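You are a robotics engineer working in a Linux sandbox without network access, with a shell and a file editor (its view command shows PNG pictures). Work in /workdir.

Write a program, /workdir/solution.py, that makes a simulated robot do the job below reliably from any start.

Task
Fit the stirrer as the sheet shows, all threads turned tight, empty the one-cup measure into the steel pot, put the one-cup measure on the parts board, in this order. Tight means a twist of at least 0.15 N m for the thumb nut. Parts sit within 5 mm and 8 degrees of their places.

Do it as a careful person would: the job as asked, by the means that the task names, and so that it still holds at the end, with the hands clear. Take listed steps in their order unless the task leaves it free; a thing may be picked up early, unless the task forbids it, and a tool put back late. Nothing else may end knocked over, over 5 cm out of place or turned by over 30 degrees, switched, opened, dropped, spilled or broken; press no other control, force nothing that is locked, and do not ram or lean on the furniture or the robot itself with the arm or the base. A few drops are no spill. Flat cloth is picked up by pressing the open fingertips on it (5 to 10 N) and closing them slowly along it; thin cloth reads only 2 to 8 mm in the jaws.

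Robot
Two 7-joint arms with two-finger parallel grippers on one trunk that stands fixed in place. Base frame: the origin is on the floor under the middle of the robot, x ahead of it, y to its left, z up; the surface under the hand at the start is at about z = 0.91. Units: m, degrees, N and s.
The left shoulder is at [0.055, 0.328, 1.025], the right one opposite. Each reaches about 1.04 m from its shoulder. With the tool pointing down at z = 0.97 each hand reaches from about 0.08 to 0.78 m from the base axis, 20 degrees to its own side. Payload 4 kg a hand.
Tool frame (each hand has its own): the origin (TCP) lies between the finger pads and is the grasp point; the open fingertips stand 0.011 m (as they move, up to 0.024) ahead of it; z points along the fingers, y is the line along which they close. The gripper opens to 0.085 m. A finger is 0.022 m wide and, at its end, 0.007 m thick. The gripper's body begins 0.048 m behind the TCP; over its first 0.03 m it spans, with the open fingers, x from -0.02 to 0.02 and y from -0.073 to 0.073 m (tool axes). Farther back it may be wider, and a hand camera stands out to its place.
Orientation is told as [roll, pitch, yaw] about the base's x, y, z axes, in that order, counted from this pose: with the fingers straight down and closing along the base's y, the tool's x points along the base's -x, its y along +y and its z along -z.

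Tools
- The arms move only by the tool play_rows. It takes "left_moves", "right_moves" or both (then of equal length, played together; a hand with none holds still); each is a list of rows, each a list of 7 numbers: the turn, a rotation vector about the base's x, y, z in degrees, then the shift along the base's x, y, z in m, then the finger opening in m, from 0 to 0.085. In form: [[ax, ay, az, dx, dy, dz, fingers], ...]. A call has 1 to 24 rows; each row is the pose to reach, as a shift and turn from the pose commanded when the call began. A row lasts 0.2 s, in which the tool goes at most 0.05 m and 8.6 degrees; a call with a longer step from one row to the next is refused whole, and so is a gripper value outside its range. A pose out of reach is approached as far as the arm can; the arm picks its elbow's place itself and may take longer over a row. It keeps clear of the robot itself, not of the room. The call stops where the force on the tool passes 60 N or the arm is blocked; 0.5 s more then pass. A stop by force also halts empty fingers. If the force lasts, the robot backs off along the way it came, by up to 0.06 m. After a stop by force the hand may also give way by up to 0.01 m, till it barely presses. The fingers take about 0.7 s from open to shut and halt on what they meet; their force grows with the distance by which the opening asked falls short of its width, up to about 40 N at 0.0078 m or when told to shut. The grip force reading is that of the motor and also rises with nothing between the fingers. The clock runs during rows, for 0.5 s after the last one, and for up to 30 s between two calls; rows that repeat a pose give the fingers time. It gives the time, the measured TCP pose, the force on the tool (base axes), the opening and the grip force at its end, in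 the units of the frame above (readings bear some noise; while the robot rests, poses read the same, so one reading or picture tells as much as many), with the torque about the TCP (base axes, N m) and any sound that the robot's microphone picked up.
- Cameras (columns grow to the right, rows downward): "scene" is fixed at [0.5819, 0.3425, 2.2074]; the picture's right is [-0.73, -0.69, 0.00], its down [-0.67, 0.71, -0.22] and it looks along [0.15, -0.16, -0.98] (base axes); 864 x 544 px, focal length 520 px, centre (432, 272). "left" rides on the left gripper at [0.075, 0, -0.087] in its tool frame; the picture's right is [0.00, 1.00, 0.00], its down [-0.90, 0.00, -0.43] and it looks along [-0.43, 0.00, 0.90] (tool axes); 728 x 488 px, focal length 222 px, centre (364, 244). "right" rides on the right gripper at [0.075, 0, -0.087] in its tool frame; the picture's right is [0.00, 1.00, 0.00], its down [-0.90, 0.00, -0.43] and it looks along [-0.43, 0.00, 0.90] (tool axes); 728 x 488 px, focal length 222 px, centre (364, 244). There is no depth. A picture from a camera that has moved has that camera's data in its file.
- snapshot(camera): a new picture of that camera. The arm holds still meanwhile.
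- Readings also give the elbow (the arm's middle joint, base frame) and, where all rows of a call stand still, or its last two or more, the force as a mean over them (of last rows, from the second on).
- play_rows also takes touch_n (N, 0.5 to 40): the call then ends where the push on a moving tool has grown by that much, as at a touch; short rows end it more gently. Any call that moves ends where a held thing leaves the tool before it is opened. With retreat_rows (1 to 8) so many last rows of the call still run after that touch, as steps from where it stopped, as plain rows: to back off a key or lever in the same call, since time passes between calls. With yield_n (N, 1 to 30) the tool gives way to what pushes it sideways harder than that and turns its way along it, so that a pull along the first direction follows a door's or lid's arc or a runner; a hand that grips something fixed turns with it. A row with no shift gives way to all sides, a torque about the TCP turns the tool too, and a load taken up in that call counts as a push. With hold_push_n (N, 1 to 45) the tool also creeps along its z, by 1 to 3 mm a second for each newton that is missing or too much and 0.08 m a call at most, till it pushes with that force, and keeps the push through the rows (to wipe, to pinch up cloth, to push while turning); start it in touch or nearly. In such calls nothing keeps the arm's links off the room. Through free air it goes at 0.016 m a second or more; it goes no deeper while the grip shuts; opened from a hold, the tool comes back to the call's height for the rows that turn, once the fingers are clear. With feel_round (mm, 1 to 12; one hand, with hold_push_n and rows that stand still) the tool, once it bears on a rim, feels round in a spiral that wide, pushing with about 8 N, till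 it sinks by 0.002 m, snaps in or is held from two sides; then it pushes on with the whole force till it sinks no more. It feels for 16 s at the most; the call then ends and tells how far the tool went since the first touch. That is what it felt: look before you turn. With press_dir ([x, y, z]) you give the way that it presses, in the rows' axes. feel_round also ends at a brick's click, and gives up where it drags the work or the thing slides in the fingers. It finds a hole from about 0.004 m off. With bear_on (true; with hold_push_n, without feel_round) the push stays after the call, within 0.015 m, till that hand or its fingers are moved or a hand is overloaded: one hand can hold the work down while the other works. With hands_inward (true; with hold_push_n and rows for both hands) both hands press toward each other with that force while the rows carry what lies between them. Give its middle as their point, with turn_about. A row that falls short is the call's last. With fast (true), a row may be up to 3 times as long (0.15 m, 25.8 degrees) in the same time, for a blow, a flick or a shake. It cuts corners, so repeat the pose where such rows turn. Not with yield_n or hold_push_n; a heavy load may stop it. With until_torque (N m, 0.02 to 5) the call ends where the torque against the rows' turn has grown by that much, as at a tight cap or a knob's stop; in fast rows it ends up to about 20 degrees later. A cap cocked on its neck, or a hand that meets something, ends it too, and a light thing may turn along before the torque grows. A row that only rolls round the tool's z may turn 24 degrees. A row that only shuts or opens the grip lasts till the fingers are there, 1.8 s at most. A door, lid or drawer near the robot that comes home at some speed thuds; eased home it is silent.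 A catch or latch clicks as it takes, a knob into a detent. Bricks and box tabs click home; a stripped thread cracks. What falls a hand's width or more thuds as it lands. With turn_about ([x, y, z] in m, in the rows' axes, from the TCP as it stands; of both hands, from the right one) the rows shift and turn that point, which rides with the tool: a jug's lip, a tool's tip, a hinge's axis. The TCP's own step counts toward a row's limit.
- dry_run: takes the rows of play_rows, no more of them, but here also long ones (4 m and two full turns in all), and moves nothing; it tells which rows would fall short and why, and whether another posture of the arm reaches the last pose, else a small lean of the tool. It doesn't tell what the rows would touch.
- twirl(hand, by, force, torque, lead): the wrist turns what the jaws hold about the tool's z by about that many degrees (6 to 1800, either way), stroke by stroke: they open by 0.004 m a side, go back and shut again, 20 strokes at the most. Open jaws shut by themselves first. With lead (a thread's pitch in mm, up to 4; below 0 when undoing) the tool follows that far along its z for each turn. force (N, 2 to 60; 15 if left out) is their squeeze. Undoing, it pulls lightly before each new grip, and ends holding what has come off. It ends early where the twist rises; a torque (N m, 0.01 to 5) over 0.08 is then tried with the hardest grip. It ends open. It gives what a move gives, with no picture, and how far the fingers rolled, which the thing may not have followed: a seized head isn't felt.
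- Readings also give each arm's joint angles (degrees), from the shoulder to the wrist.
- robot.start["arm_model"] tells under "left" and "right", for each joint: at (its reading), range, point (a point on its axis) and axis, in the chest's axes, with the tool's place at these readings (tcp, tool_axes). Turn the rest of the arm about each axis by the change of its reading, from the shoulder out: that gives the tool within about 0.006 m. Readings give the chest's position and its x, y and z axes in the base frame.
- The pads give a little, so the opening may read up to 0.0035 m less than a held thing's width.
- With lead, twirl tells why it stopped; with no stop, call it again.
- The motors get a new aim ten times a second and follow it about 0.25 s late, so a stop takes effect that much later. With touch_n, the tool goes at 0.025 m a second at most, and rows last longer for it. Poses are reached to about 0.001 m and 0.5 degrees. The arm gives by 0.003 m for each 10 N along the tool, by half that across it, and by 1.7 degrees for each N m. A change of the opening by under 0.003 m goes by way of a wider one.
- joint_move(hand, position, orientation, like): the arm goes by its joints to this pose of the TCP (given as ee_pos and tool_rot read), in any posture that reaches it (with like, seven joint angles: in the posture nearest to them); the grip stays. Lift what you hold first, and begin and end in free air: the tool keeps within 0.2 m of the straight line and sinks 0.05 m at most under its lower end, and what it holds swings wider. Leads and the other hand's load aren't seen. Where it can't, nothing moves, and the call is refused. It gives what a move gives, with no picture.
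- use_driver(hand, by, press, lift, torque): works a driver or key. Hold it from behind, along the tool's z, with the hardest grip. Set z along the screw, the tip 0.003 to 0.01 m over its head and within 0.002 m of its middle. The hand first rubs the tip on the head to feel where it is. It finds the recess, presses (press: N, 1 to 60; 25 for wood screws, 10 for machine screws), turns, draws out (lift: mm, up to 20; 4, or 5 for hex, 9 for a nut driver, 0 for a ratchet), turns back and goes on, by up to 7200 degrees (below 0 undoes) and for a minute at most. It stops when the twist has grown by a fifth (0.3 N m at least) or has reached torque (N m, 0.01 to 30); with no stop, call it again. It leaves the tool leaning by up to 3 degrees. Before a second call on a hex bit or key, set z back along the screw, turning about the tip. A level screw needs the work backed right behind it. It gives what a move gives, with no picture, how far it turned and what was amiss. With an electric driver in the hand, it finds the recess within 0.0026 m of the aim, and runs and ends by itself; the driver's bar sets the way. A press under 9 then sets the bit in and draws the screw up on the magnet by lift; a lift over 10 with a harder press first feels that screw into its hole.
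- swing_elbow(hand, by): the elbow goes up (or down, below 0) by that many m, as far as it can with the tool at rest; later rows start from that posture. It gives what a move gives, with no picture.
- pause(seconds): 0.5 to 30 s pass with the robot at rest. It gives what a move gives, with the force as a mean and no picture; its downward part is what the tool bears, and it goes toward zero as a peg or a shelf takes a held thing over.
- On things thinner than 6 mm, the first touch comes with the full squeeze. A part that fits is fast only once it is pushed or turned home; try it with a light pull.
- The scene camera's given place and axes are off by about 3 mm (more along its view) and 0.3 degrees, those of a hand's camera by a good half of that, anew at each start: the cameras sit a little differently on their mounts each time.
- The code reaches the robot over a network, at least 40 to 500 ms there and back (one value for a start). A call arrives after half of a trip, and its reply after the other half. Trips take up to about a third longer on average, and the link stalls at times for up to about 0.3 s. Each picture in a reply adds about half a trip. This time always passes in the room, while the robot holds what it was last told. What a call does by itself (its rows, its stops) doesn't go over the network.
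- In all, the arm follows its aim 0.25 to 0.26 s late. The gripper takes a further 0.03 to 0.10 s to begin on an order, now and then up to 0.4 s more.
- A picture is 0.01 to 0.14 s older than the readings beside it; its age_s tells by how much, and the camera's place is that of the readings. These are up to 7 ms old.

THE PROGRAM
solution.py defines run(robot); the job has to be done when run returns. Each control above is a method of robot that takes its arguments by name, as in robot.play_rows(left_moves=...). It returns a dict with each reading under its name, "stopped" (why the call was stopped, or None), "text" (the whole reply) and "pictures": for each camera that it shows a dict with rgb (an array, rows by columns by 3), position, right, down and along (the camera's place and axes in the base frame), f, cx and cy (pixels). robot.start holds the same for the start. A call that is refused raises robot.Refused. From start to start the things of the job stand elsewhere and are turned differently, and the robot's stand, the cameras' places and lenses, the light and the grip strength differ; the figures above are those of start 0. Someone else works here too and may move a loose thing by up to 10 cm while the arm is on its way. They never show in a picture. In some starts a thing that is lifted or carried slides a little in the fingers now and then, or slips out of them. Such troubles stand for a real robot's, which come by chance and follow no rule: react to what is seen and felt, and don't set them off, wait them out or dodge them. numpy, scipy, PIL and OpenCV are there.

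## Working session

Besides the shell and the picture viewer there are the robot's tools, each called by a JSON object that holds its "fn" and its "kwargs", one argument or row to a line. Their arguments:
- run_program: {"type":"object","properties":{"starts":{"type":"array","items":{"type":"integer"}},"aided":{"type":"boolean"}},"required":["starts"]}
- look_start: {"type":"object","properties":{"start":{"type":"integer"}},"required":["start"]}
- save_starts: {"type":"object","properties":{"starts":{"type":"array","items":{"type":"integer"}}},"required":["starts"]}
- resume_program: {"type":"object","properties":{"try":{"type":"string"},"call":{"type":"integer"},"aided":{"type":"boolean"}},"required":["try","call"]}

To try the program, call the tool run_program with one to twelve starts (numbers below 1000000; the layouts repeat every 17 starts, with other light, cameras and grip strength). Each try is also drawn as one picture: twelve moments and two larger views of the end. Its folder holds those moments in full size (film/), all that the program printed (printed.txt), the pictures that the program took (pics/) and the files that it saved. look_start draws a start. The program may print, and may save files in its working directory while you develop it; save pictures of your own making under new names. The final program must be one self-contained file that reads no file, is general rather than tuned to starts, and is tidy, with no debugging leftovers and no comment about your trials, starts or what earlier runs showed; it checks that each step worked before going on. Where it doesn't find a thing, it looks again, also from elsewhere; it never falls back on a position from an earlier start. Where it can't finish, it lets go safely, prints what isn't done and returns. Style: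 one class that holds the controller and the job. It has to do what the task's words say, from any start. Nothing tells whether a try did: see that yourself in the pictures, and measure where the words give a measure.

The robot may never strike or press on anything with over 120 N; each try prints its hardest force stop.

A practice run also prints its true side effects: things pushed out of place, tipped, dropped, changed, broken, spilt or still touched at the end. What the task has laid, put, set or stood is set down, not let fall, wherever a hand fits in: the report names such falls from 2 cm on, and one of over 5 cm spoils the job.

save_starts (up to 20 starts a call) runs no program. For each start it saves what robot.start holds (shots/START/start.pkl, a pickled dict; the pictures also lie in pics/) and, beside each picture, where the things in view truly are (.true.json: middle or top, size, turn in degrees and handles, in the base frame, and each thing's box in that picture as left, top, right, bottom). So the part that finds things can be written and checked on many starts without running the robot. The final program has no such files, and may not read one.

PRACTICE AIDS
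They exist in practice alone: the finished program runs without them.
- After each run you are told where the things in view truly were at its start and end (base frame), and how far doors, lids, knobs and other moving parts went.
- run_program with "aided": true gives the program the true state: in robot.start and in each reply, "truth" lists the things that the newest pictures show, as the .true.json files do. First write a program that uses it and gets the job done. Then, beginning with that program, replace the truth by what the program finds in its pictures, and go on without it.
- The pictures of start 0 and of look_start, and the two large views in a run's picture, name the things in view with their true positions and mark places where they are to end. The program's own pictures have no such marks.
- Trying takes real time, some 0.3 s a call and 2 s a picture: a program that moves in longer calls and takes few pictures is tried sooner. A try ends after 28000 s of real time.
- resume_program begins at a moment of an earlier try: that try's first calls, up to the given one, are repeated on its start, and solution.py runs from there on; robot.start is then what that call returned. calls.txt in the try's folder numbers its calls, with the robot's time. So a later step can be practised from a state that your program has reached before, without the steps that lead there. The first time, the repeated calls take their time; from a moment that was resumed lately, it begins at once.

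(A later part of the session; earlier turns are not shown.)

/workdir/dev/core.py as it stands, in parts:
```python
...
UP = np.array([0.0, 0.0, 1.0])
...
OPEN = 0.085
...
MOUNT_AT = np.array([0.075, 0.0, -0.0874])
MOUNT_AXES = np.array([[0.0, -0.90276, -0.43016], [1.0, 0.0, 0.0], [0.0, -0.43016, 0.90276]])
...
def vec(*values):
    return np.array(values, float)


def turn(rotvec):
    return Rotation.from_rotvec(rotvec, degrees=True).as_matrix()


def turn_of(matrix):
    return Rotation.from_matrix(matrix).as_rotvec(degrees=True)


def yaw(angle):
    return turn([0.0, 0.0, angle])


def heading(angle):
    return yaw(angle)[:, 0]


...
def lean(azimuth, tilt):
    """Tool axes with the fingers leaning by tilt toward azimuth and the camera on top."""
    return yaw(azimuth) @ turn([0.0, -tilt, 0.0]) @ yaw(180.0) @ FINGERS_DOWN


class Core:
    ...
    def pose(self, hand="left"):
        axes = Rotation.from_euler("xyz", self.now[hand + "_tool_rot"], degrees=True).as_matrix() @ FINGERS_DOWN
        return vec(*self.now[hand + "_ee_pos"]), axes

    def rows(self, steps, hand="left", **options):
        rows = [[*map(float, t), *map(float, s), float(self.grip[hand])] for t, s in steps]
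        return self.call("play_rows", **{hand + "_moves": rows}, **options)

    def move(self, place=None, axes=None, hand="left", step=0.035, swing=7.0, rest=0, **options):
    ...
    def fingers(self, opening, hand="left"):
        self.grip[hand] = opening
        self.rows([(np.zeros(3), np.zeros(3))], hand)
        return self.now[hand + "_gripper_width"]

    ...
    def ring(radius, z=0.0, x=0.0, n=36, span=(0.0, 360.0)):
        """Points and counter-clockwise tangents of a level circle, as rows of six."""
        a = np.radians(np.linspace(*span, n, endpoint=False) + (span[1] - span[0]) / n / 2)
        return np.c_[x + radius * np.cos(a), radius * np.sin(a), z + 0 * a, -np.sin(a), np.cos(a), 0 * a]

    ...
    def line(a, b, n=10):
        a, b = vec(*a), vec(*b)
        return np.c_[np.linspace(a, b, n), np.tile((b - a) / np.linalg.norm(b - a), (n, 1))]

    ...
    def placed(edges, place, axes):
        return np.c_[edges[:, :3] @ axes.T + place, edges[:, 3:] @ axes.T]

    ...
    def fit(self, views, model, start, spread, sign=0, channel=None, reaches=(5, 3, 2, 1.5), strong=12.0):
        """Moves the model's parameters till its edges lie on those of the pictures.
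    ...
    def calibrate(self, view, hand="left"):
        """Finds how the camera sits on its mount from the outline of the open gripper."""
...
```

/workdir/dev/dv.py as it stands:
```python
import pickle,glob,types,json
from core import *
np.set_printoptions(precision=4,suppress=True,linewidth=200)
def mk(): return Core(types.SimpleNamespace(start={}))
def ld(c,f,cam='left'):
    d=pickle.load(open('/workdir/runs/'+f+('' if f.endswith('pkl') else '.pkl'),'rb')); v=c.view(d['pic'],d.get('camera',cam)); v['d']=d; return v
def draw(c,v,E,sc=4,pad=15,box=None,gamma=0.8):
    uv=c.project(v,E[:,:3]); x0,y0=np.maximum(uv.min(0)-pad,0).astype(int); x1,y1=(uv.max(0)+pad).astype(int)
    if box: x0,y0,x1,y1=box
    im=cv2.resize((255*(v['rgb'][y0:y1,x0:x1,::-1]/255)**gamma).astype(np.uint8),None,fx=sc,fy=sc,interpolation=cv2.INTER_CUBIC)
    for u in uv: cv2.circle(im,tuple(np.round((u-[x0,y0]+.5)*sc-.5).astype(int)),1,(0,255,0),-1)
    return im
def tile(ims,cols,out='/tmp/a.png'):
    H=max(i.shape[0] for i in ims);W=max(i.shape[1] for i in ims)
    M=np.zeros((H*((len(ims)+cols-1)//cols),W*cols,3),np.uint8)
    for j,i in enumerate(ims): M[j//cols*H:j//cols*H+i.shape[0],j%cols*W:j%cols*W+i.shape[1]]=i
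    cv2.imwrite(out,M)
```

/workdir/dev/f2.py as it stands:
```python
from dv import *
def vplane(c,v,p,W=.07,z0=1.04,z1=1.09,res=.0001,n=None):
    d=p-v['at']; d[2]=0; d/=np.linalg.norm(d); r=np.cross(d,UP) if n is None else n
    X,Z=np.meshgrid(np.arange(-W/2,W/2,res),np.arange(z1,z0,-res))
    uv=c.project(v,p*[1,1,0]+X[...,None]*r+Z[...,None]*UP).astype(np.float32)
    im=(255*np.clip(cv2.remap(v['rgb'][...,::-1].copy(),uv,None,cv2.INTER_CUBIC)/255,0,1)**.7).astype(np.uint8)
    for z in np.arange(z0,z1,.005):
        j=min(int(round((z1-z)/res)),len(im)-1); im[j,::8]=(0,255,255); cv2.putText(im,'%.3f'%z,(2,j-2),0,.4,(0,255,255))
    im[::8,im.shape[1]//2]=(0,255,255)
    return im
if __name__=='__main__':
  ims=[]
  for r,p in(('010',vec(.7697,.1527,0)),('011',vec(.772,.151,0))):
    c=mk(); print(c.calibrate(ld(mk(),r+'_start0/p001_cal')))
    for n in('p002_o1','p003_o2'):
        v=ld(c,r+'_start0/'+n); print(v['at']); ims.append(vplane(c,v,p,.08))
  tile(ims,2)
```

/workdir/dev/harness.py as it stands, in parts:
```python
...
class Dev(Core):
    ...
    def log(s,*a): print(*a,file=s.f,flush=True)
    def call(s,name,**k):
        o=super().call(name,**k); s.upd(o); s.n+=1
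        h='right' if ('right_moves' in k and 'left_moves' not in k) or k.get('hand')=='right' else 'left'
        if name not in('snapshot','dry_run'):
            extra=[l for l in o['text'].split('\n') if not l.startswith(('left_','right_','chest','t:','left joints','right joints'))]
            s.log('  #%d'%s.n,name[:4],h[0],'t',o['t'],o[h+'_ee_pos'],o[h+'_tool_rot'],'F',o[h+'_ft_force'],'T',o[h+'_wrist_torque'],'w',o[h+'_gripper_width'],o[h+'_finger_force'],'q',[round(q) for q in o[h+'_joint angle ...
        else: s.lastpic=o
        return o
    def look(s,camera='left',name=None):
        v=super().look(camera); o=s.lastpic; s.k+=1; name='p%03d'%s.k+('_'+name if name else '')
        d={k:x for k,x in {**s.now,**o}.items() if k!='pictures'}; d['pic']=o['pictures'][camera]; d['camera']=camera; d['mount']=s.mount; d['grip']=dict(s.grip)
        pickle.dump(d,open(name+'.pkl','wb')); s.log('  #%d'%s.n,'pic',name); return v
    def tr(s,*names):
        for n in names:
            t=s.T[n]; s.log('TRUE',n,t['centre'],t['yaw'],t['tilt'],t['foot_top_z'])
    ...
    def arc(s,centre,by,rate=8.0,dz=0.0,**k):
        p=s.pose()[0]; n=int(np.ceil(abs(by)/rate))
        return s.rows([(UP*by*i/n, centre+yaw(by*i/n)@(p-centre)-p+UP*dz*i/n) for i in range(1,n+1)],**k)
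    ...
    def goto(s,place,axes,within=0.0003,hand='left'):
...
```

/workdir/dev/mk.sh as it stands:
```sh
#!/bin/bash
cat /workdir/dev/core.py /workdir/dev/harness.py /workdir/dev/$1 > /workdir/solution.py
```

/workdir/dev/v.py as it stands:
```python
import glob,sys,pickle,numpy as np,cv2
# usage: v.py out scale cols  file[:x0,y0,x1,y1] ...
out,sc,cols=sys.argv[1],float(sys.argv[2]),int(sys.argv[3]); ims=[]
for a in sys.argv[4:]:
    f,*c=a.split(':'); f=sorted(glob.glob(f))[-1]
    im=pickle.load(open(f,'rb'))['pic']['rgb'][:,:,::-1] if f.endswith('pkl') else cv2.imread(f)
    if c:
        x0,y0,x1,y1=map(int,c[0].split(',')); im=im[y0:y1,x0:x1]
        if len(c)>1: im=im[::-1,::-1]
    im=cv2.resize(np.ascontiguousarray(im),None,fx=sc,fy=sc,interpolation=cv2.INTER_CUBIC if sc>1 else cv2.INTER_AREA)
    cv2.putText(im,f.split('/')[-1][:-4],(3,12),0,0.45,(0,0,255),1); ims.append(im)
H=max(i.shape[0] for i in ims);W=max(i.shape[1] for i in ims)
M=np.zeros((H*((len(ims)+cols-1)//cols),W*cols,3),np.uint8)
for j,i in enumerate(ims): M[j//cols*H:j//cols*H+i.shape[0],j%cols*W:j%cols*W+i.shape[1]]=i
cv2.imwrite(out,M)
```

```bash
cd /workdir; sed 's/ q \[.*\]//' runs/016_start0/log.txt | cut -c1-330 | grep -v "pic \|err\|TRUE crank" | head -50
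```

```text
  #1 play l t 223.2 [0.7653, 0.1487, 1.105] [0.0, 40.3, -165.1] F [-0.1, -1.6, 2.5] T [0.03, 0.04, -0.01] w 0.0257 40.2
  #2 play l t 225.0 [0.7653, 0.1487, 1.105] [0.0, 40.3, -165.1] F [-0.8, -1.3, 4.6] T [0.12, 0.09, -0.01] w 0.0257 39.5
  #3 play l t 226.8 [0.7654, 0.1488, 1.105] [0.0, 40.4, -165.1] F [-0.3, -0.3, 4.9] T [0.1, 0.06, 0.01] w 0.0257 39.6
  #4 play l t 228.6 [0.7654, 0.1488, 1.105] [0.0, 40.4, -165.1] F [-0.7, -0.3, 6.0] T [0.11, 0.06, -0.01] w 0.0257 40.2
  #5 play l t 230.3 [0.7654, 0.1488, 1.105] [0.0, 40.6, -165.1] F [0.1, -0.5, 6.8] T [0.09, 0.06, 0.0] w 0.0257 39.6
  #6 play l t 232.1 [0.7654, 0.1489, 1.1049] [0.0, 40.6, -165.1] F [0.0, -0.5, 8.3] T [0.13, 0.02, 0.02] w 0.0257 39.3
  #7 play l t 233.9 [0.7654, 0.1489, 1.1049] [0.0, 40.7, -165.1] F [0.0, -1.2, 7.3] T [0.1, 0.01, -0.03] w 0.0257 39.9
  #8 play l t 235.6 [0.7654, 0.1489, 1.105] [0.0, 40.6, -165.1] F [-1.1, -0.4, 5.2] T [0.09, -0.03, -0.03] w 0.0257 40.0
  #9 play l t 237.4 [0.7655, 0.1489, 1.105] [0.0, 40.5, -165.1] F [0.1, -0.1, 3.3] T [0.06, -0.02, -0.01] w 0.0257 39.8
pos push arc
  #10 play l t 238.8 [0.7654, 0.1489, 1.1049] [0.0, 40.6, -165.1] F [-0.2, 0.8, 7.6] T [0.09, 0.06, 0.03] w 0.0257 39.5
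  #11 play l t 241.6 [0.768, 0.1564, 1.1046] [-0.4, 40.7, 119.8] F [0.1, 0.6, 8.1] T [-0.03, 0.05, -0.01] w 0.0257 39.7
  #12 play l t 243.0 [0.7684, 0.1562, 1.1048] [-0.2, 40.5, 119.9] F [-0.5, 1.0, 2.7] T [-0.06, -0.03, -0.03] w 0.0257 39.8
tcp [0.7681 0.1556 1.1047]
TRUE thumb nut [0.772, 0.15, 1.084] -172.0 0 [1.076, 1.092]
TRUE stirring paddle [0.772, 0.15, 1.007] -58.0 0 [0.933, 1.081]
  #14 play l t 247.2 [0.7641, 0.1492, 1.1028] [0.5, 39.9, -165.1] F [-0.7, 0.3, -0.6] T [0.0, -0.03, -0.01] w 0.0355 0.1
hold open
  #15 play l t 253.8 [0.7655, 0.1505, 1.103] [0.1, 40.0, -164.6] F [0.0, 0.4, -0.7] T [-0.04, 0.02, -0.03] w 0.0355 0.0
tcp [0.7651 0.1488 1.1029]
TRUE thumb nut [0.771, 0.151, 1.084] 116.0 0 [1.076, 1.092]
TRUE stirring paddle [0.771, 0.151, 1.007] -59.0 0 [0.933, 1.081]
  #17 play l t 261.4 [0.7655, 0.1481, 1.1037] [-0.3, 39.7, -165.1] F [0.8, -0.2, 0.2] T [0.04, 0.05, 0.04] w 0.0365 0.0
tcp [0.7646 0.1474 1.1037]
TRUE thumb nut [0.771, 0.151, 1.084] 46.0 0 [1.076, 1.092]
TRUE stirring paddle [0.771, 0.151, 1.007] -58.0 0 [0.933, 1.081]
  #19 play l t 268.8 [0.7646, 0.1505, 1.1035] [0.5, 40.1, -164.6] F [-0.2, 0.8, 0.5] T [-0.02, -0.01, -0.03] w 0.0365 0.1
tcp [0.7642 0.1493 1.103 ]
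TRUE thumb nut [0.771, 0.15, 1.084] -29.0 0 [1.076, 1.092]
TRUE stirring paddle [0.771, 0.15, 1.007] -59.0 0 [0.933, 1.081]
t: 268.8
left_ee_pos: [0.7646, 0.1505, 1.1035]
left_tool_rot: [0.5, 40.1, -164.6]
left_ft_force: [-0.2, 0.8, 0.5]
left_wrist_torque: [-0.02, -0.01, -0.03]
left_gripper_width: 0.0365
left_finger_force: 0.1
left_joint angles: [22.8, 36.2, -2.7, 58.4, 31.2, 56.3, -50.5]
left_elbow: [0.2894, 0.2398, 1.3635]
right_ee_pos: [0.3302, -0.579, 1.201]
right_tool_rot: [0.0, 0.0, 0.0]
right_ft_force: [-0.3, 1.1, 0.9]
right_wrist_torque: [-0.02, 0.03, -0.02]
right_gripper_width: 0.0853
right_finger_force: 0.1
right_joint angles: [-175.4, -19.8, -101.3, 67.5, -20.4, 107.4, -113.0]
right_elbow: [0.2063, -0.3058, 1.4185]
left joints allow a turn about the tool's z of: [240.0, -160.0]
chest position: [-0.0003, 0.0002, 1.0248]
chest axes: [[1.0, -0.0001, 0.0], [0.0001, 1.0, -0.0001], [0.0, 0.0001, 1.0]]
```

```bash
cd /workdir/dev; cat > e14.py <<'E'
def run(robot):
    s=Dev(robot); stud=vec(.771,.1505,0); s.mount['left']=(MOUNT_AT+[.0004,-.0002,-.0025],turn([-.02,0,.06])@MOUNT_AXES)
    def st(n):
        v=s.look(name=n); s.log('tcp',v['tcp']); s.tr('thumb nut','crank arm','stirring paddle')
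    def path(poses,**k):
        p,R=s.pose()
        return s.call('play_rows',left_moves=[[*map(float,turn_of(A@R.T)),*map(float,q-p),float(w)] for q,A,w in poses],**k)
    z=1.1032; a0,a1=15,-60
    P=lambda a,z:(stud-.006*heading(a)+z*UP,lean(a,40))
    for i in range(60):
        A=np.linspace(a0,a1,10); z-=.001*73/360; p,R=s.pose()
        o=path([(p,R,0)]*2+[(p+P(b,z)[0]-P(a0,z)[0],yaw(b-a0)@R,0) for b in A[1:]]+[(p+P(a1,z)[0]-P(a0,z)[0],yaw(a1-a0)@R,.036)]+[(*P(b,z),.036) for b in np.linspace(a1,a0,11)[1:]],until_torque=.2,hold_push_n=12,press_dir=[0,0,-1])
        if i%5==0 or o['stopped']: st('n')
        if o['stopped'] or abs(s.T['stirring paddle']['yaw']+58)>25: break
E
./mk.sh e14.py
```

```text
(no output)
```

{"fn": "resume_program", "kwargs": {
  "try": "016_start0",
  "call": 157,
  "aided": true
}}

```text
start 0: the program ran to its end; ended at 447 s after 32 calls; force stops 0; side effects: stir nut is still touched; picture: runs/017_start0/film.png
truly, at the start (base frame, m): stirring paddle middle [0.516, -0.01, 0.992], turned -48.0 degrees; stirrer bridge middle [0.576, -0.21, 0.934], turned -93.0 degrees; crank arm middle [0.458, -0.146, 0.94], turned -85.0 degrees; milk thermometer middle [0.474, -0.3, 0.98], turned -93.0 degrees; thumb nut middle [0.471, -0.228, 0.926], turned -93.0 degrees; one-cup measure middle [0.479, 0.244, 0.936], turned 26.0 degrees; steel pot middle [0.811, 0.066, 1.0], turned -64.0 degrees; parts board top [0.51, -0.135, 0.918], turned -93.0 degrees; parts board middle [0.51, -0.135, 0.939], turned -93.0 degrees; kitchen scale tare button middle [0.674, 0.38, 0.929], slid to -0.0 (shut 0.0, open 0.002); cooker oven dial middle [0.39, 0.63, 0.833], turned to 0.0 degrees (shut 0.0, open 260.0); glass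 measuring jug middle [0.757, -0.323, 0.968], turned -78.0 degrees; top left drawer unit drawer middle [0.622, 0.222, 0.779], slid to 0.0 (shut 0.0, open 0.475); kitchen scale middle [0.76, 0.435, 0.919], turned -90.0 degrees
truly, at the end (base frame, m): stirring paddle middle [0.771, 0.15, 1.007], turned -58.0 degrees; stirrer bridge middle [0.771, 0.15, 1.046], turned 26.0 degrees; crank arm middle [0.779, 0.128, 1.085], turned -69.0 degrees; milk thermometer middle [0.474, -0.3, 0.98], turned -93.0 degrees; thumb nut middle [0.771, 0.15, 1.079], turned -42.0 degrees; one-cup measure middle [0.479, 0.244, 0.936], turned 26.0 degrees; steel pot middle [0.812, 0.066, 1.0], turned -64.0 degrees; parts board top [0.51, -0.135, 0.918], turned -93.0 degrees; black pot trivet middle [0.77, 0.15, 0.919], turned -90.0 degrees; short wooden spoon middle [0.76, 0.312, 0.918], turned 0.0 degrees; open sugar bag middle [0.955, 0.02, 0.979], turned -82.0 degrees; short whisk middle [0.87, -0.072, 0.937], turned 2.0 degrees; kitchen scale tare button middle [0.674, 0.38, 0.929], slid to -0.0 (shut 0.0, open 0.002); dial middle [0.945, 0.35, 0.958], turned to 0.0 degrees (shut 0.0, open 355.0); kitchen timer middle [0.945, 0.35, 0.927], turned -90.0 degrees; kitchen scale middle [0.76, 0.435, 0.919], turned -90.0 degrees
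truly, parts that move: kitchen scale tare button slides from 0 (shut) to 2 (open) mm: -0 at the start, -0 to -0 on the way, -0 at the end; cooker oven dial turns from 0 (shut) to 260 (open) degrees: 0 at the start, 0 to 0 on the way, 0 at the end; top left drawer unit drawer slides from 0 (shut) to 475 (open) mm: 0 at the start, 0 to 0 on the way, 0 at the end; dial turns from 0 (shut) to 355 (open) degrees: 0 at the start, 0 to 0 on the way, 0 at the end
```

```bash
cd /workdir; sed 's/ q \[.*\]//' runs/017_start0/log.txt | cut -c1-330 | grep  "TRUE\|stop\|tcp" | cut -c1-250| tail -50; tail -6 runs/017_start0/log.txt
```

```text
tcp [0.7649 0.148  1.1027]
TRUE thumb nut [0.77, 0.151, 1.084] -100.0 0 [1.076, 1.092]
TRUE crank arm [0.785, 0.128, 1.08] -59.0 15 [1.049, 1.11]
TRUE stirring paddle [0.77, 0.151, 1.007] -58.0 0 [0.933, 1.081]
tcp [0.7647 0.1479 1.1025]
TRUE thumb nut [0.77, 0.15, 1.083] -98.0 0 [1.075, 1.091]
TRUE crank arm [0.784, 0.127, 1.08] -59.0 13 [1.051, 1.11]
TRUE stirring paddle [0.77, 0.15, 1.007] -59.0 0 [0.933, 1.081]
tcp [0.7646 0.1479 1.1007]
TRUE thumb nut [0.77, 0.15, 1.082] -102.0 0 [1.074, 1.09]
TRUE crank arm [0.783, 0.127, 1.082] -62.0 10 [1.054, 1.109]
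TRUE stirring paddle [0.77, 0.15, 1.007] -59.0 0 [0.933, 1.081]
tcp [0.7646 0.1474 1.0999]
TRUE thumb nut [0.77, 0.15, 1.081] -106.0 0 [1.073, 1.089]
TRUE crank arm [0.781, 0.128, 1.083] -65.0 6 [1.057, 1.108]
TRUE stirring paddle [0.77, 0.15, 1.007] -59.0 0 [0.933, 1.081]
tcp [0.7652 0.1477 1.099 ]
TRUE thumb nut [0.771, 0.15, 1.079] -111.0 0 [1.071, 1.087]
TRUE crank arm [0.779, 0.127, 1.084] -69.0 3 [1.06, 1.107]
TRUE stirring paddle [0.771, 0.15, 1.007] -60.0 0 [0.933, 1.081]
  #31 play l t 446.1 [0.7644, 0.1482, 1.0967] [0.1, 40.4, -165.8] F [0.1, -0.7, -0.1] T [-0.05, -0.01, -0.02] w 0.0256 39.3 stopped in row 4 the torque grew by the amount asked; the commanded pose is now the measured one
tcp [0.7648 0.1486 1.0969]
TRUE thumb nut [0.771, 0.15, 1.079] -42.0 0 [1.071, 1.087]
TRUE crank arm [0.779, 0.128, 1.085] -69.0 0 [1.063, 1.107]
TRUE stirring paddle [0.771, 0.15, 1.007] -58.0 0 [0.933, 1.082]
  #31 play l t 446.1 [0.7644, 0.1482, 1.0967] [0.1, 40.4, -165.8] F [0.1, -0.7, -0.1] T [-0.05, -0.01, -0.02] w 0.0256 39.3 q [28, 36, 8, 60, 24, 53, -46] stopped in row 4 the torque grew by the amount asked; the commanded pose is now the measured one
  #32 pic p006_n
tcp [0.7648 0.1486 1.0969]
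TRUE thumb nut [0.771, 0.15, 1.079] -42.0 0 [1.071, 1.087]
TRUE crank arm [0.779, 0.128, 1.085] -69.0 0 [1.063, 1.107]
TRUE stirring paddle [0.771, 0.15, 1.007] -58.0 0 [0.933, 1.082]
```

```bash
cd /workdir/dev; tail -1 ../runs/017_start0/calls.txt; python3 -c "
import pickle,json,numpy as np
s=pickle.load(open('../shots/0/start.pkl','rb')); print(s['arm_model']['left']['range'],s['arm_model']['right']['range'])
for i in range(17):
    T={t['name']:t for t in json.load(open(f'../shots/{i}/pics/000_scene.true.json'))['things'] if 'centre' in t}
    h=lambda a:np.array([np.cos(np.radians(a)),np.sin(np.radians(a))])
    c=T['one-cup measure']; p=T['steel pot']; b=T['parts board']
    print(i,'cup',(c['centre'][:2]-.0435*h(c['yaw'])).round(2),c['yaw'],'pot',(p['centre'][:2]-.096*h(-64)).round(2),'board',b['centre'][:2],b['yaw'],'th',T['milk thermometer']['centre'][:2], 'jug',T.get('glass measuring jug',{}).get('centre'))
"; grep play ../runs/010_start0/log.txt | cut -c1-200
cat > e15.py <<'E'
def run(robot):
    s=Dev(robot); stud=vec(.771,.150,0); s.mount['left']=(MOUNT_AT+[.0004,-.0002,-.0025],turn([-.02,0,.06])@MOUNT_AXES)
    def st(n):
        v=s.look(name=n); s.log('tcp',v['tcp']); s.tr('thumb nut','crank arm','stirring paddle')
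    s.rows([(np.zeros(3),-UP*.008*k) for k in(1,2,2)])
    s.arc(stud,-24,1.0,until_torque=.3); st('t1')
    s.fingers(.04); s.move(s.pose()[0]+.05*UP); st('t2')
    y=s.T['crank arm']['yaw']; R=lean(y+80,42); g=stud+.045*heading(y)-.005*heading(y+80)
    s.grip['left']=.045; s.move(g+1.15*UP,R); s.goto(g+1.108*UP,R,.001); st('k0'); s.fingers(0.0); st('k1')
    s.arc(stud,10,2); st('k2'); s.fingers(.045); s.move(s.pose()[0]+.05*UP); s.fingers(OPEN); st('k3')
    hole=stud+.08*heading(26); R=lean(-20,50); s.move(hole+1.14*UP+.01*heading(-20),R); s.look(name='hole')
    s.move(hole+1.18*UP,R)
    t=vec(.474,-.3,0); R=lean(-56,50); s.move(t+1.15*UP-.1*heading(-56),R); s.move(t+1.04*UP-.08*heading(-56),R); s.look(name='th0')
    s.move(t+1.01*UP-.05*heading(-56),R); s.look(name='th1'); s.move(t+1.07*UP-.05*heading(-56),R); s.move(t+1.07*UP,R); s.look(name='th2'); s.tr('milk thermometer')
E
./mk.sh e15.py
```

```text
189 446.6 s snapshot
[[-175.0, 175.0], [-126.0, 126.0], [-175.0, 175.0], [2.0, 145.0], [-175.0, 175.0], [-117.0, 117.0], [-175.0, 175.0]] [[-175.0, 175.0], [-126.0, 126.0], [-175.0, 175.0], [2.0, 145.0], [-175.0, 175.0], [-117.0, 117.0], [-175.0, 175.0]]
0 cup [0.44 0.22] 26.0 pot [0.77 0.15] board [0.51, -0.135] -93.0 th [0.474, -0.3] jug [0.757, -0.323, 0.968]
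1 cup [0.45 0.33] -14.0 pot [0.77 0.25] board [0.523, -0.061] -90.0 th [0.495, -0.228] jug [0.757, -0.223, 0.968]
2 cup [0.56 0.17] 77.0 pot [0.82 0.15] board [0.56, -0.166] -91.0 th [0.528, -0.332] jug None
3 cup [0.54 0.21] 174.0 pot [0.77 0.15] board [0.516, -0.148] -88.0 th [0.492, -0.315] jug [0.757, -0.323, 0.968]
4 cup [0.44 0.29] 159.0 pot [0.67 0.2 ] board [0.42, -0.111] -87.0 th [0.401, -0.279] jug [0.657, -0.273, 0.968]
5 cup [0.5  0.39] -165.0 pot [0.72 0.3 ] board [0.477, 0.038] -86.0 th [0.459, -0.13] jug [0.707, -0.173, 0.968]
6 cup [0.42 0.22] -5.0 pot [0.72 0.25] board [0.475, -0.094] -87.0 th [0.454, -0.262] jug [0.707, -0.223, 0.968]
7 cup [0.39 0.3 ] 68.0 pot [0.67 0.2 ] board [0.403, -0.042] -90.0 th [0.374, -0.209] jug [0.657, -0.273, 0.968]
8 cup [0.43 0.13] 15.0 pot [0.72 0.1 ] board [0.454, -0.234] -89.0 th [0.428, -0.401] jug [0.707, -0.373, 0.968]
9 cup [0.51 0.35] -128.0 pot [0.72 0.25] board [0.472, -0.048] -87.0 th [0.451, -0.216] jug [0.707, -0.223, 0.968]
10 cup [0.4  0.29] 25.0 pot [0.72 0.2 ] board [0.46, -0.1] -89.0 th [0.433, -0.267] jug [0.707, -0.273, 0.968]
11 cup [0.54 0.4 ] 112.0 pot [0.77 0.3 ] board [0.528, 0.036] -88.0 th [0.504, -0.131] jug [0.757, -0.173, 0.968]
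12 cup [0.4  0.23] -10.0 pot [0.72 0.2 ] board [0.465, -0.127] -88.0 th [0.441, -0.294] jug [0.707, -0.273, 0.968]
13 cup [0.5  0.29] 89.0 pot [0.72 0.25] board [0.456, -0.061] -91.0 th [0.425, -0.227] jug [0.707, -0.223, 0.968]
14 cup [0.55 0.25] -120.0 pot [0.77 0.1 ] board [0.508, -0.224] -91.0 th [0.475, -0.39] jug [0.757, -0.373, 0.968]
15 cup [0.58 0.28] -134.0 pot [0.82 0.15] board [0.566, -0.158] -88.0 th [0.542, -0.326] jug None
16 cup [0.58 0.39] -129.0 pot [0.82 0.25] board [0.554, -0.082] -90.0 th [0.527, -0.248] jug None
  #1 play l t 97.4 [0.7722, 0.1514, 1.1657] [-0.2, 40.2, -154.0] F [0.0, -0.4, -0.1] T [-0.01, 0.0, 0.02] w 0.085 0.0 q [30, 44, 12, 33, 22, 77, -49]
  #3 play l t 100.5 [0.7433, 0.1424, 1.1524] [0.0, 69.9, -160.5] F [-0.1, -0.4, -1.4] T [0.01, 0.04, -0.02] w 0.085 0.1 q [60, 34, 41, 85, 61, 32, -96]
  #4 play l t 102.0 [0.7429, 0.1409, 1.1001] [0.6, 69.8, -159.2] F [-0.7, -0.5, 0.2] T [0.02, 0.01, 0.02] w 0.085 0.1 q [62, 40, 46, 89, 65, 28, -107]
  #6 play l t 104.1 [0.7327, 0.1382, 1.1512] [-0.4, 70.1, -160.3] F [-0.1, 0.5, 0.2] T [-0.01, 0.02, 0.01] w 0.085 0.0 q [62, 34, 42, 86, 61, 34, -98]
  #7 play l t 105.9 [0.7331, 0.1385, 1.1514] [-0.5, 70.2, -160.3] F [-0.4, 0.2, -0.7] T [0.01, 0.01, -0.01] w 0.0204 0.1 q [62, 34, 42, 86, 62, 33, -98]
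  #8 play l t 110.0 [0.7322, 0.1461, 1.1481] [72.0, 0.1, -80.0] F [0.3, -0.9, 0.3] T [0.02, -0.03, -0.01] w 0.0204 0.1 q [75, 41, 73, 97, 14, 3, -146]
  #9 play l t 111.3 [0.7298, 0.1475, 1.1045] [72.3, -0.2, -80.0] F [-0.9, -0.1, 0.1] T [-0.04, 0.01, -0.01] w 0.0204 0.0 q [75, 47, 74, 102, 10, -4, -148]
```

```bash
cd /workdir/dev; ./mk.sh e15.py
```

```text
(no output)
```

{"fn": "resume_program", "kwargs": {
  "try": "017_start0",
  "call": 189,
  "aided": true
}}

```text
start 0: the program ran to its end; ended at 495 s after 35 calls; force stops 0; side effects: none; picture: runs/018_start0/film.png
truly, at the start (base frame, m): stirring paddle middle [0.516, -0.01, 0.992], turned -48.0 degrees; stirrer bridge middle [0.576, -0.21, 0.934], turned -93.0 degrees; crank arm middle [0.458, -0.146, 0.94], turned -85.0 degrees; milk thermometer middle [0.474, -0.3, 0.98], turned -93.0 degrees; thumb nut middle [0.471, -0.228, 0.926], turned -93.0 degrees; one-cup measure middle [0.479, 0.244, 0.936], turned 26.0 degrees; steel pot middle [0.811, 0.066, 1.0], turned -64.0 degrees; parts board top [0.51, -0.135, 0.918], turned -93.0 degrees; parts board middle [0.51, -0.135, 0.939], turned -93.0 degrees; kitchen scale tare button middle [0.674, 0.38, 0.929], slid to -0.0 (shut 0.0, open 0.002); cooker oven dial middle [0.39, 0.63, 0.833], turned to 0.0 degrees (shut 0.0, open 260.0); glass measuring jug middle [0.757, -0.323, 0.968], turned -78.0 degrees; top left drawer unit drawer middle [0.622, 0.222, 0.779], slid to 0.0 (shut 0.0, open 0.475); kitchen scale middle [0.76, 0.435, 0.919], turned -90.0 degrees
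truly, at the end (base frame, m): stirring paddle middle [0.772, 0.152, 1.007], turned -47.0 degrees; stirrer bridge middle [0.772, 0.152, 1.046], turned 25.0 degrees; crank arm middle [0.784, 0.133, 1.085], turned -58.0 degrees; milk thermometer middle [0.474, -0.3, 0.98], turned -93.0 degrees; thumb nut middle [0.772, 0.152, 1.079], turned -39.0 degrees; one-cup measure middle [0.479, 0.244, 0.936], turned 26.0 degrees; steel pot middle [0.812, 0.065, 1.0], turned -64.0 degrees; parts board top [0.51, -0.135, 0.918], turned -93.0 degrees; parts board middle [0.51, -0.135, 0.939], turned -93.0 degrees; glass measuring jug middle [0.757, -0.323, 0.968], turned -78.0 degrees; glass milk bottle middle [0.849, -0.198, 1.036], turned -90.0 degrees; milk bottle cap middle [0.849, -0.198, 1.158], turned -90.0 degrees
truly, parts that move: kitchen scale tare button slides from 0 (shut) to 2 (open) mm: -0 at the start, -0 to -0 on the way, -0 at the end; cooker oven dial turns from 0 (shut) to 260 (open) degrees: 0 at the start, 0 to 0 on the way, 0 at the end; top left drawer unit drawer slides from 0 (shut) to 475 (open) mm: 0 at the start, 0 to 0 on the way, 0 at the end; dial turns from 0 (shut) to 355 (open) degrees: 0 at the start, 0 to 0 on the way, 0 at the end
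```

```bash
cd /workdir; sed 's/ q \[.*\]//' runs/018_start0/log.txt | cut -c1-300 | grep -v "pic \|err" | head -64; python3 dev/v.py /tmp/a.png 0.85 3 runs/018_start0/p*_{t2,k3,hole,th0,th1,th2}.pkl
```

```text
  #1 play l t 445.9 [0.7652, 0.1474, 1.097] [0.6, 41.8, -166.1] F [-3.3, 2.0, 15.4] T [0.17, 0.05, 0.09] w 0.0257 40.0
  #2 play l t 452.0 [0.7655, 0.1485, 1.0965] [0.7, 42.1, -177.6] F [-0.1, 0.1, -0.6] T [0.03, 0.03, 0.02] w 0.0257 39.6 stopped in row 14 the torque grew by the amount asked; the commanded pose is now the measured one
tcp [0.7653 0.1481 1.0964]
TRUE thumb nut [0.773, 0.149, 1.079] -49.0 0 [1.071, 1.087]
TRUE crank arm [0.781, 0.127, 1.085] -69.0 0 [1.063, 1.107]
TRUE stirring paddle [0.773, 0.149, 1.007] -58.0 0 [0.933, 1.081]
  #4 play l t 454.1 [0.7664, 0.1491, 1.0963] [0.7, 42.1, -177.5] F [0.3, 0.6, 0.2] T [-0.02, 0.01, 0.01] w 0.0409 0.0
  #5 play l t 455.4 [0.7659, 0.1496, 1.1464] [0.7, 42.1, -177.5] F [0.8, 0.1, -0.1] T [0.01, -0.05, 0.0] w 0.0409 0.1
tcp [0.7658 0.1491 1.1464]
TRUE thumb nut [0.773, 0.149, 1.079] -49.0 0 [1.071, 1.087]
TRUE crank arm [0.781, 0.127, 1.085] -69.0 0 [1.063, 1.107]
TRUE stirring paddle [0.773, 0.149, 1.007] -58.0 0 [0.933, 1.081]
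  #7 play l t 457.7 [0.7837, 0.1071, 1.1496] [-0.1, 41.9, -169.3] F [0.2, -0.5, 0.1] T [-0.02, 0.01, -0.01] w 0.0448 0.1
  #8 play l t 459.2 [0.7808, 0.1063, 1.1084] [0.3, 42.1, -168.7] F [-0.3, 0.4, 0.2] T [0.0, 0.02, 0.0] w 0.0448 0.2
  #10 play l t 461.3 [0.7827, 0.1062, 1.1084] [0.3, 42.1, -168.7] F [-0.6, 0.1, 0.6] T [-0.02, -0.04, 0.0] w 0.0448 0.0
  #12 play l t 463.4 [0.7826, 0.1063, 1.1083] [0.3, 42.1, -168.7] F [0.5, -0.6, 0.2] T [-0.04, 0.0, 0.01] w 0.0448 0.0
  #14 play l t 465.5 [0.7823, 0.1077, 1.1088] [-0.4, 42.2, -169.5] F [0.6, 0.1, -0.6] T [0.0, 0.01, 0.02] w 0.0448 0.0
tcp [0.7822 0.1074 1.1084]
TRUE thumb nut [0.773, 0.149, 1.079] -49.0 0 [1.071, 1.087]
TRUE crank arm [0.781, 0.127, 1.085] -69.0 0 [1.063, 1.107]
TRUE stirring paddle [0.773, 0.149, 1.007] -58.0 0 [0.933, 1.081]
  #17 play l t 468.5 [0.7822, 0.1073, 1.1088] [-0.4, 42.2, -169.6] F [0.0, -0.7, 0.9] T [0.02, -0.03, 0.01] w 0.0231 39.5
tcp [0.7821 0.1073 1.1087]
TRUE thumb nut [0.772, 0.152, 1.079] -49.0 0 [1.071, 1.087]
TRUE crank arm [0.781, 0.13, 1.085] -68.0 0 [1.063, 1.107]
TRUE stirring paddle [0.772, 0.152, 1.007] -57.0 0 [0.933, 1.081]
  #19 play l t 471.2 [0.7898, 0.111, 1.1089] [-0.3, 42.1, -159.4] F [0.0, -0.5, 0.6] T [0.04, -0.04, -0.02] w 0.0231 40.0
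tcp [0.7895 0.1105 1.1088]
TRUE thumb nut [0.772, 0.152, 1.079] -39.0 0 [1.071, 1.087]
TRUE crank arm [0.784, 0.132, 1.085] -58.0 0 [1.063, 1.107]
TRUE stirring paddle [0.772, 0.152, 1.007] -47.0 0 [0.933, 1.081]
  #21 play l t 473.3 [0.7896, 0.1109, 1.1088] [-0.3, 42.2, -159.5] F [0.5, 0.0, 0.2] T [0.02, -0.02, -0.03] w 0.0446 0.0
  #22 play l t 474.8 [0.7893, 0.1111, 1.1574] [-0.4, 42.1, -159.5] F [-0.2, 0.4, -0.6] T [-0.04, -0.01, 0.02] w 0.0446 0.0
  #23 play l t 476.4 [0.789, 0.1108, 1.1581] [-0.3, 42.2, -159.5] F [0.3, 0.1, -0.5] T [0.01, 0.0, 0.01] w 0.0849 0.0
tcp [0.789  0.1105 1.1579]
TRUE thumb nut [0.772, 0.152, 1.079] -39.0 0 [1.071, 1.087]
TRUE crank arm [0.784, 0.133, 1.085] -58.0 0 [1.063, 1.107]
TRUE stirring paddle [0.772, 0.152, 1.007] -47.0 0 [0.933, 1.081]
  #25 play l t 479.7 [0.8522, 0.1821, 1.1407] [0.2, 50.1, 160.5] F [0.8, -0.5, 0.6] T [0.07, -0.02, 0.0] w 0.0849 0.1
  #27 play l t 481.9 [0.8422, 0.1834, 1.1794] [-0.2, 49.8, 159.7] F [1.2, -0.2, 0.0] T [0.02, 0.05, 0.01] w 0.0849 0.1
  #28 play l t 486.7 [0.4169, -0.2137, 1.15] [-0.4, 50.1, 123.8] F [0.5, 1.2, -0.4] T [0.01, -0.04, 0.0] w 0.0849 0.2
  #29 play l t 488.9 [0.4321, -0.2361, 1.0398] [0.3, 50.0, 123.9] F [-0.6, 0.4, 0.4] T [0.0, 0.04, 0.02] w 0.0849 0.1
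  #31 play l t 490.9 [0.4464, -0.2589, 1.011] [0.2, 49.8, 124.3] F [-0.2, -0.1, 0.5] T [0.02, 0.01, -0.06] w 0.0849 0.1
  #33 play l t 493.0 [0.4439, -0.258, 1.0695] [0.1, 50.1, 124.1] F [0.5, 0.0, -0.1] T [0.01, -0.01, 0.0] w 0.0849 0.1
  #34 play l t 494.4 [0.476, -0.2993, 1.069] [0.1, 50.1, 124.1] F [-0.3, -1.2, -0.1] T [0.04, -0.03, 0.02] w 0.0849 0.0
TRUE milk thermometer [0.474, -0.3, 0.98] -93.0 2 [0.917, 1.043]
```

View /tmp/a.png

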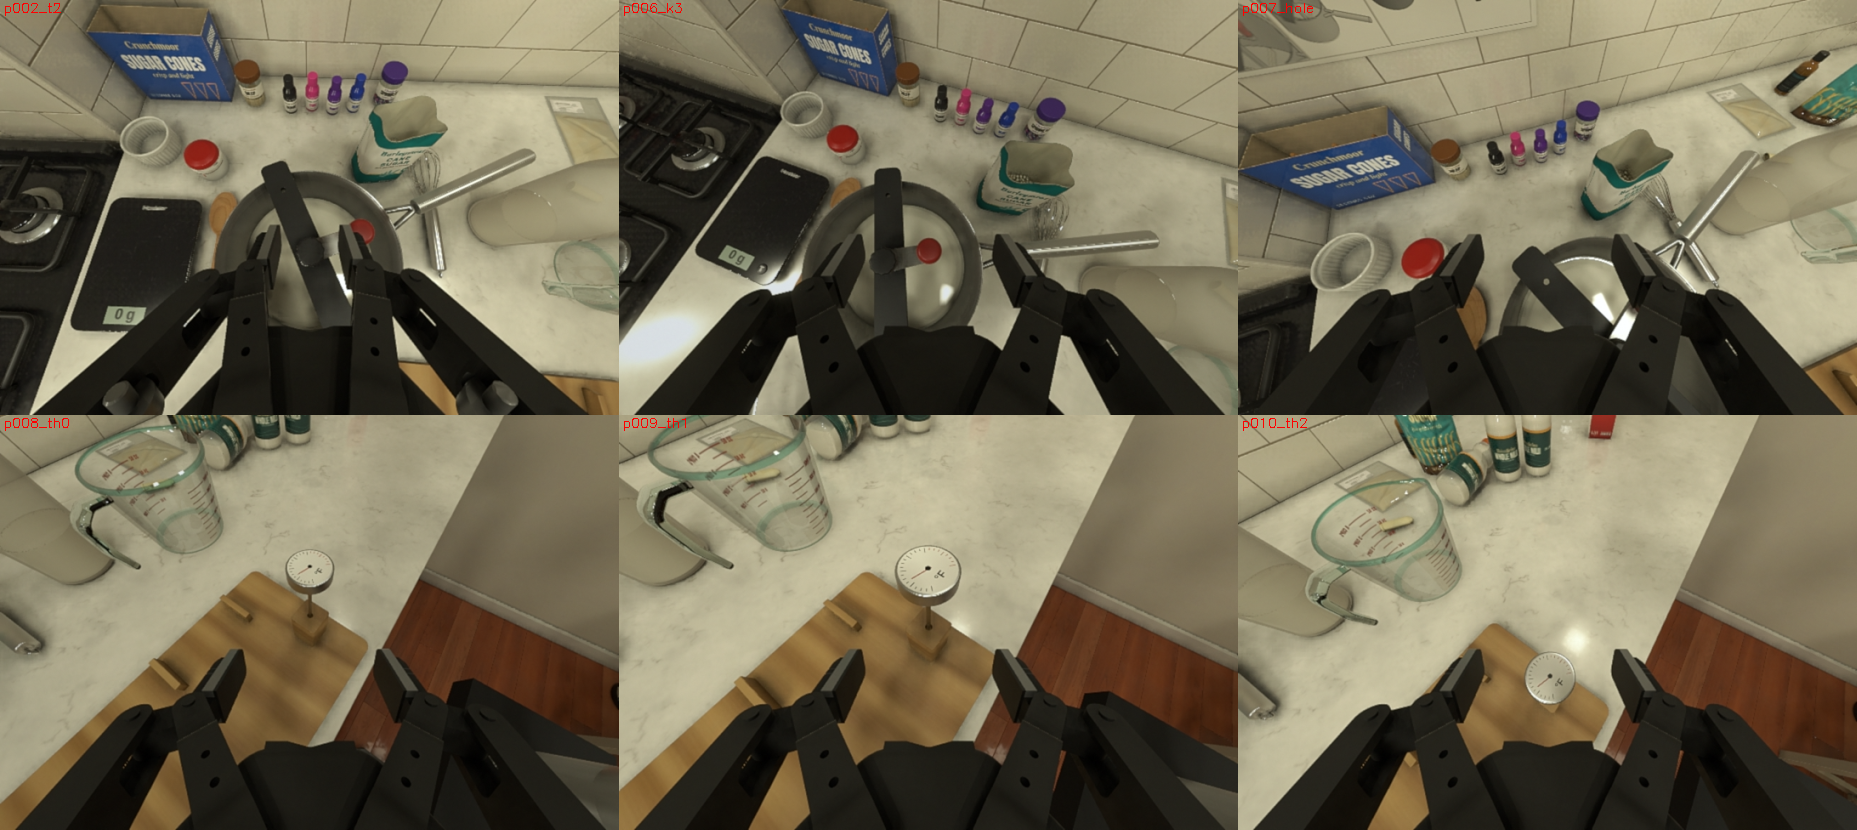

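```bash
cd /workdir/dev; cat > f3.py <<'E'
from dv import *
from f2 import vplane
c=mk()
c.calibrate(ld(mk(),'007_start0/p003_cal'))
V=[ld(c,'005_start0/'+n) for n in('p006_br0','p007_br1')]
def model(x,view):
    X,Y,a,z,w,L,r,hx,hr=x
    E=np.r_[c.line([-.105,-w,z],[.105,-w,z],24),c.line([.105,w,z],[-.105,w,z],24),c.line([L,-.009,z],[L,.009,z],6),c.ring(r,z,0,16),c.ring(hr,z,hx,12)]
    return c.placed(E,vec(X,Y,0),yaw(a))
x,sh=c.fit(V,model,[.576,-.21,-93,.944,.017,.118,.0072,.08,.00275],[.003,.003,4,.0001,.001,.003,.001,.003,.001],0,c.grey,strong=15,reaches=(5,3,2,1.5,1.5)); print(x,sh)
ims=[draw(c,v,model(x,v)[40:],3,30,gamma=.6) for v in V]
v=ld(c,'018_start0/p007_hole')
x,sh=c.fit([v],model,[.772,.152,25,1.056,.017,.118,.0072,.08,.00275],[.003,.003,4,.0001,.001,.003,.001,.003,.001],0,c.grey,strong=15,reaches=(5,3,2,1.5,1.5)); print(x,sh)
ims+=[draw(c,v,model(x,v),4,30,(300,250,450,380),gamma=.6)]
V=[ld(c,'018_start0/'+n) for n in('p008_th0','p009_th1','p010_th2')]
def m2(x,view): return c.placed(c.ring(x[3],0,0,48),x[:3],np.eye(3))
x,sh=c.fit(V,m2,[.474,-.3,1.042,.018],[.003,.003,.003,.002],0,c.grey,strong=30); print(x,sh)
ims+=[draw(c,v,m2(x,v),6,12) for v in V[1:]]
ims+=[vplane(c,V[1],x[:3],.08,.95,1.06,.0002)]
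tile(ims,3)
E
python3 f3.py
```

```text
[  0.5761  -0.2101 -92.5535   0.944    0.0169   0.1174   0.0076   0.0799   0.0027] 0.8782051282051282
[ 0.7727  0.1521 25.5571  1.056   0.0166  0.1158  0.0082  0.0781  0.0028] 0.6056338028169014
[ 0.4748 -0.3016  1.0408  0.0179] 0.7638888888888888
```

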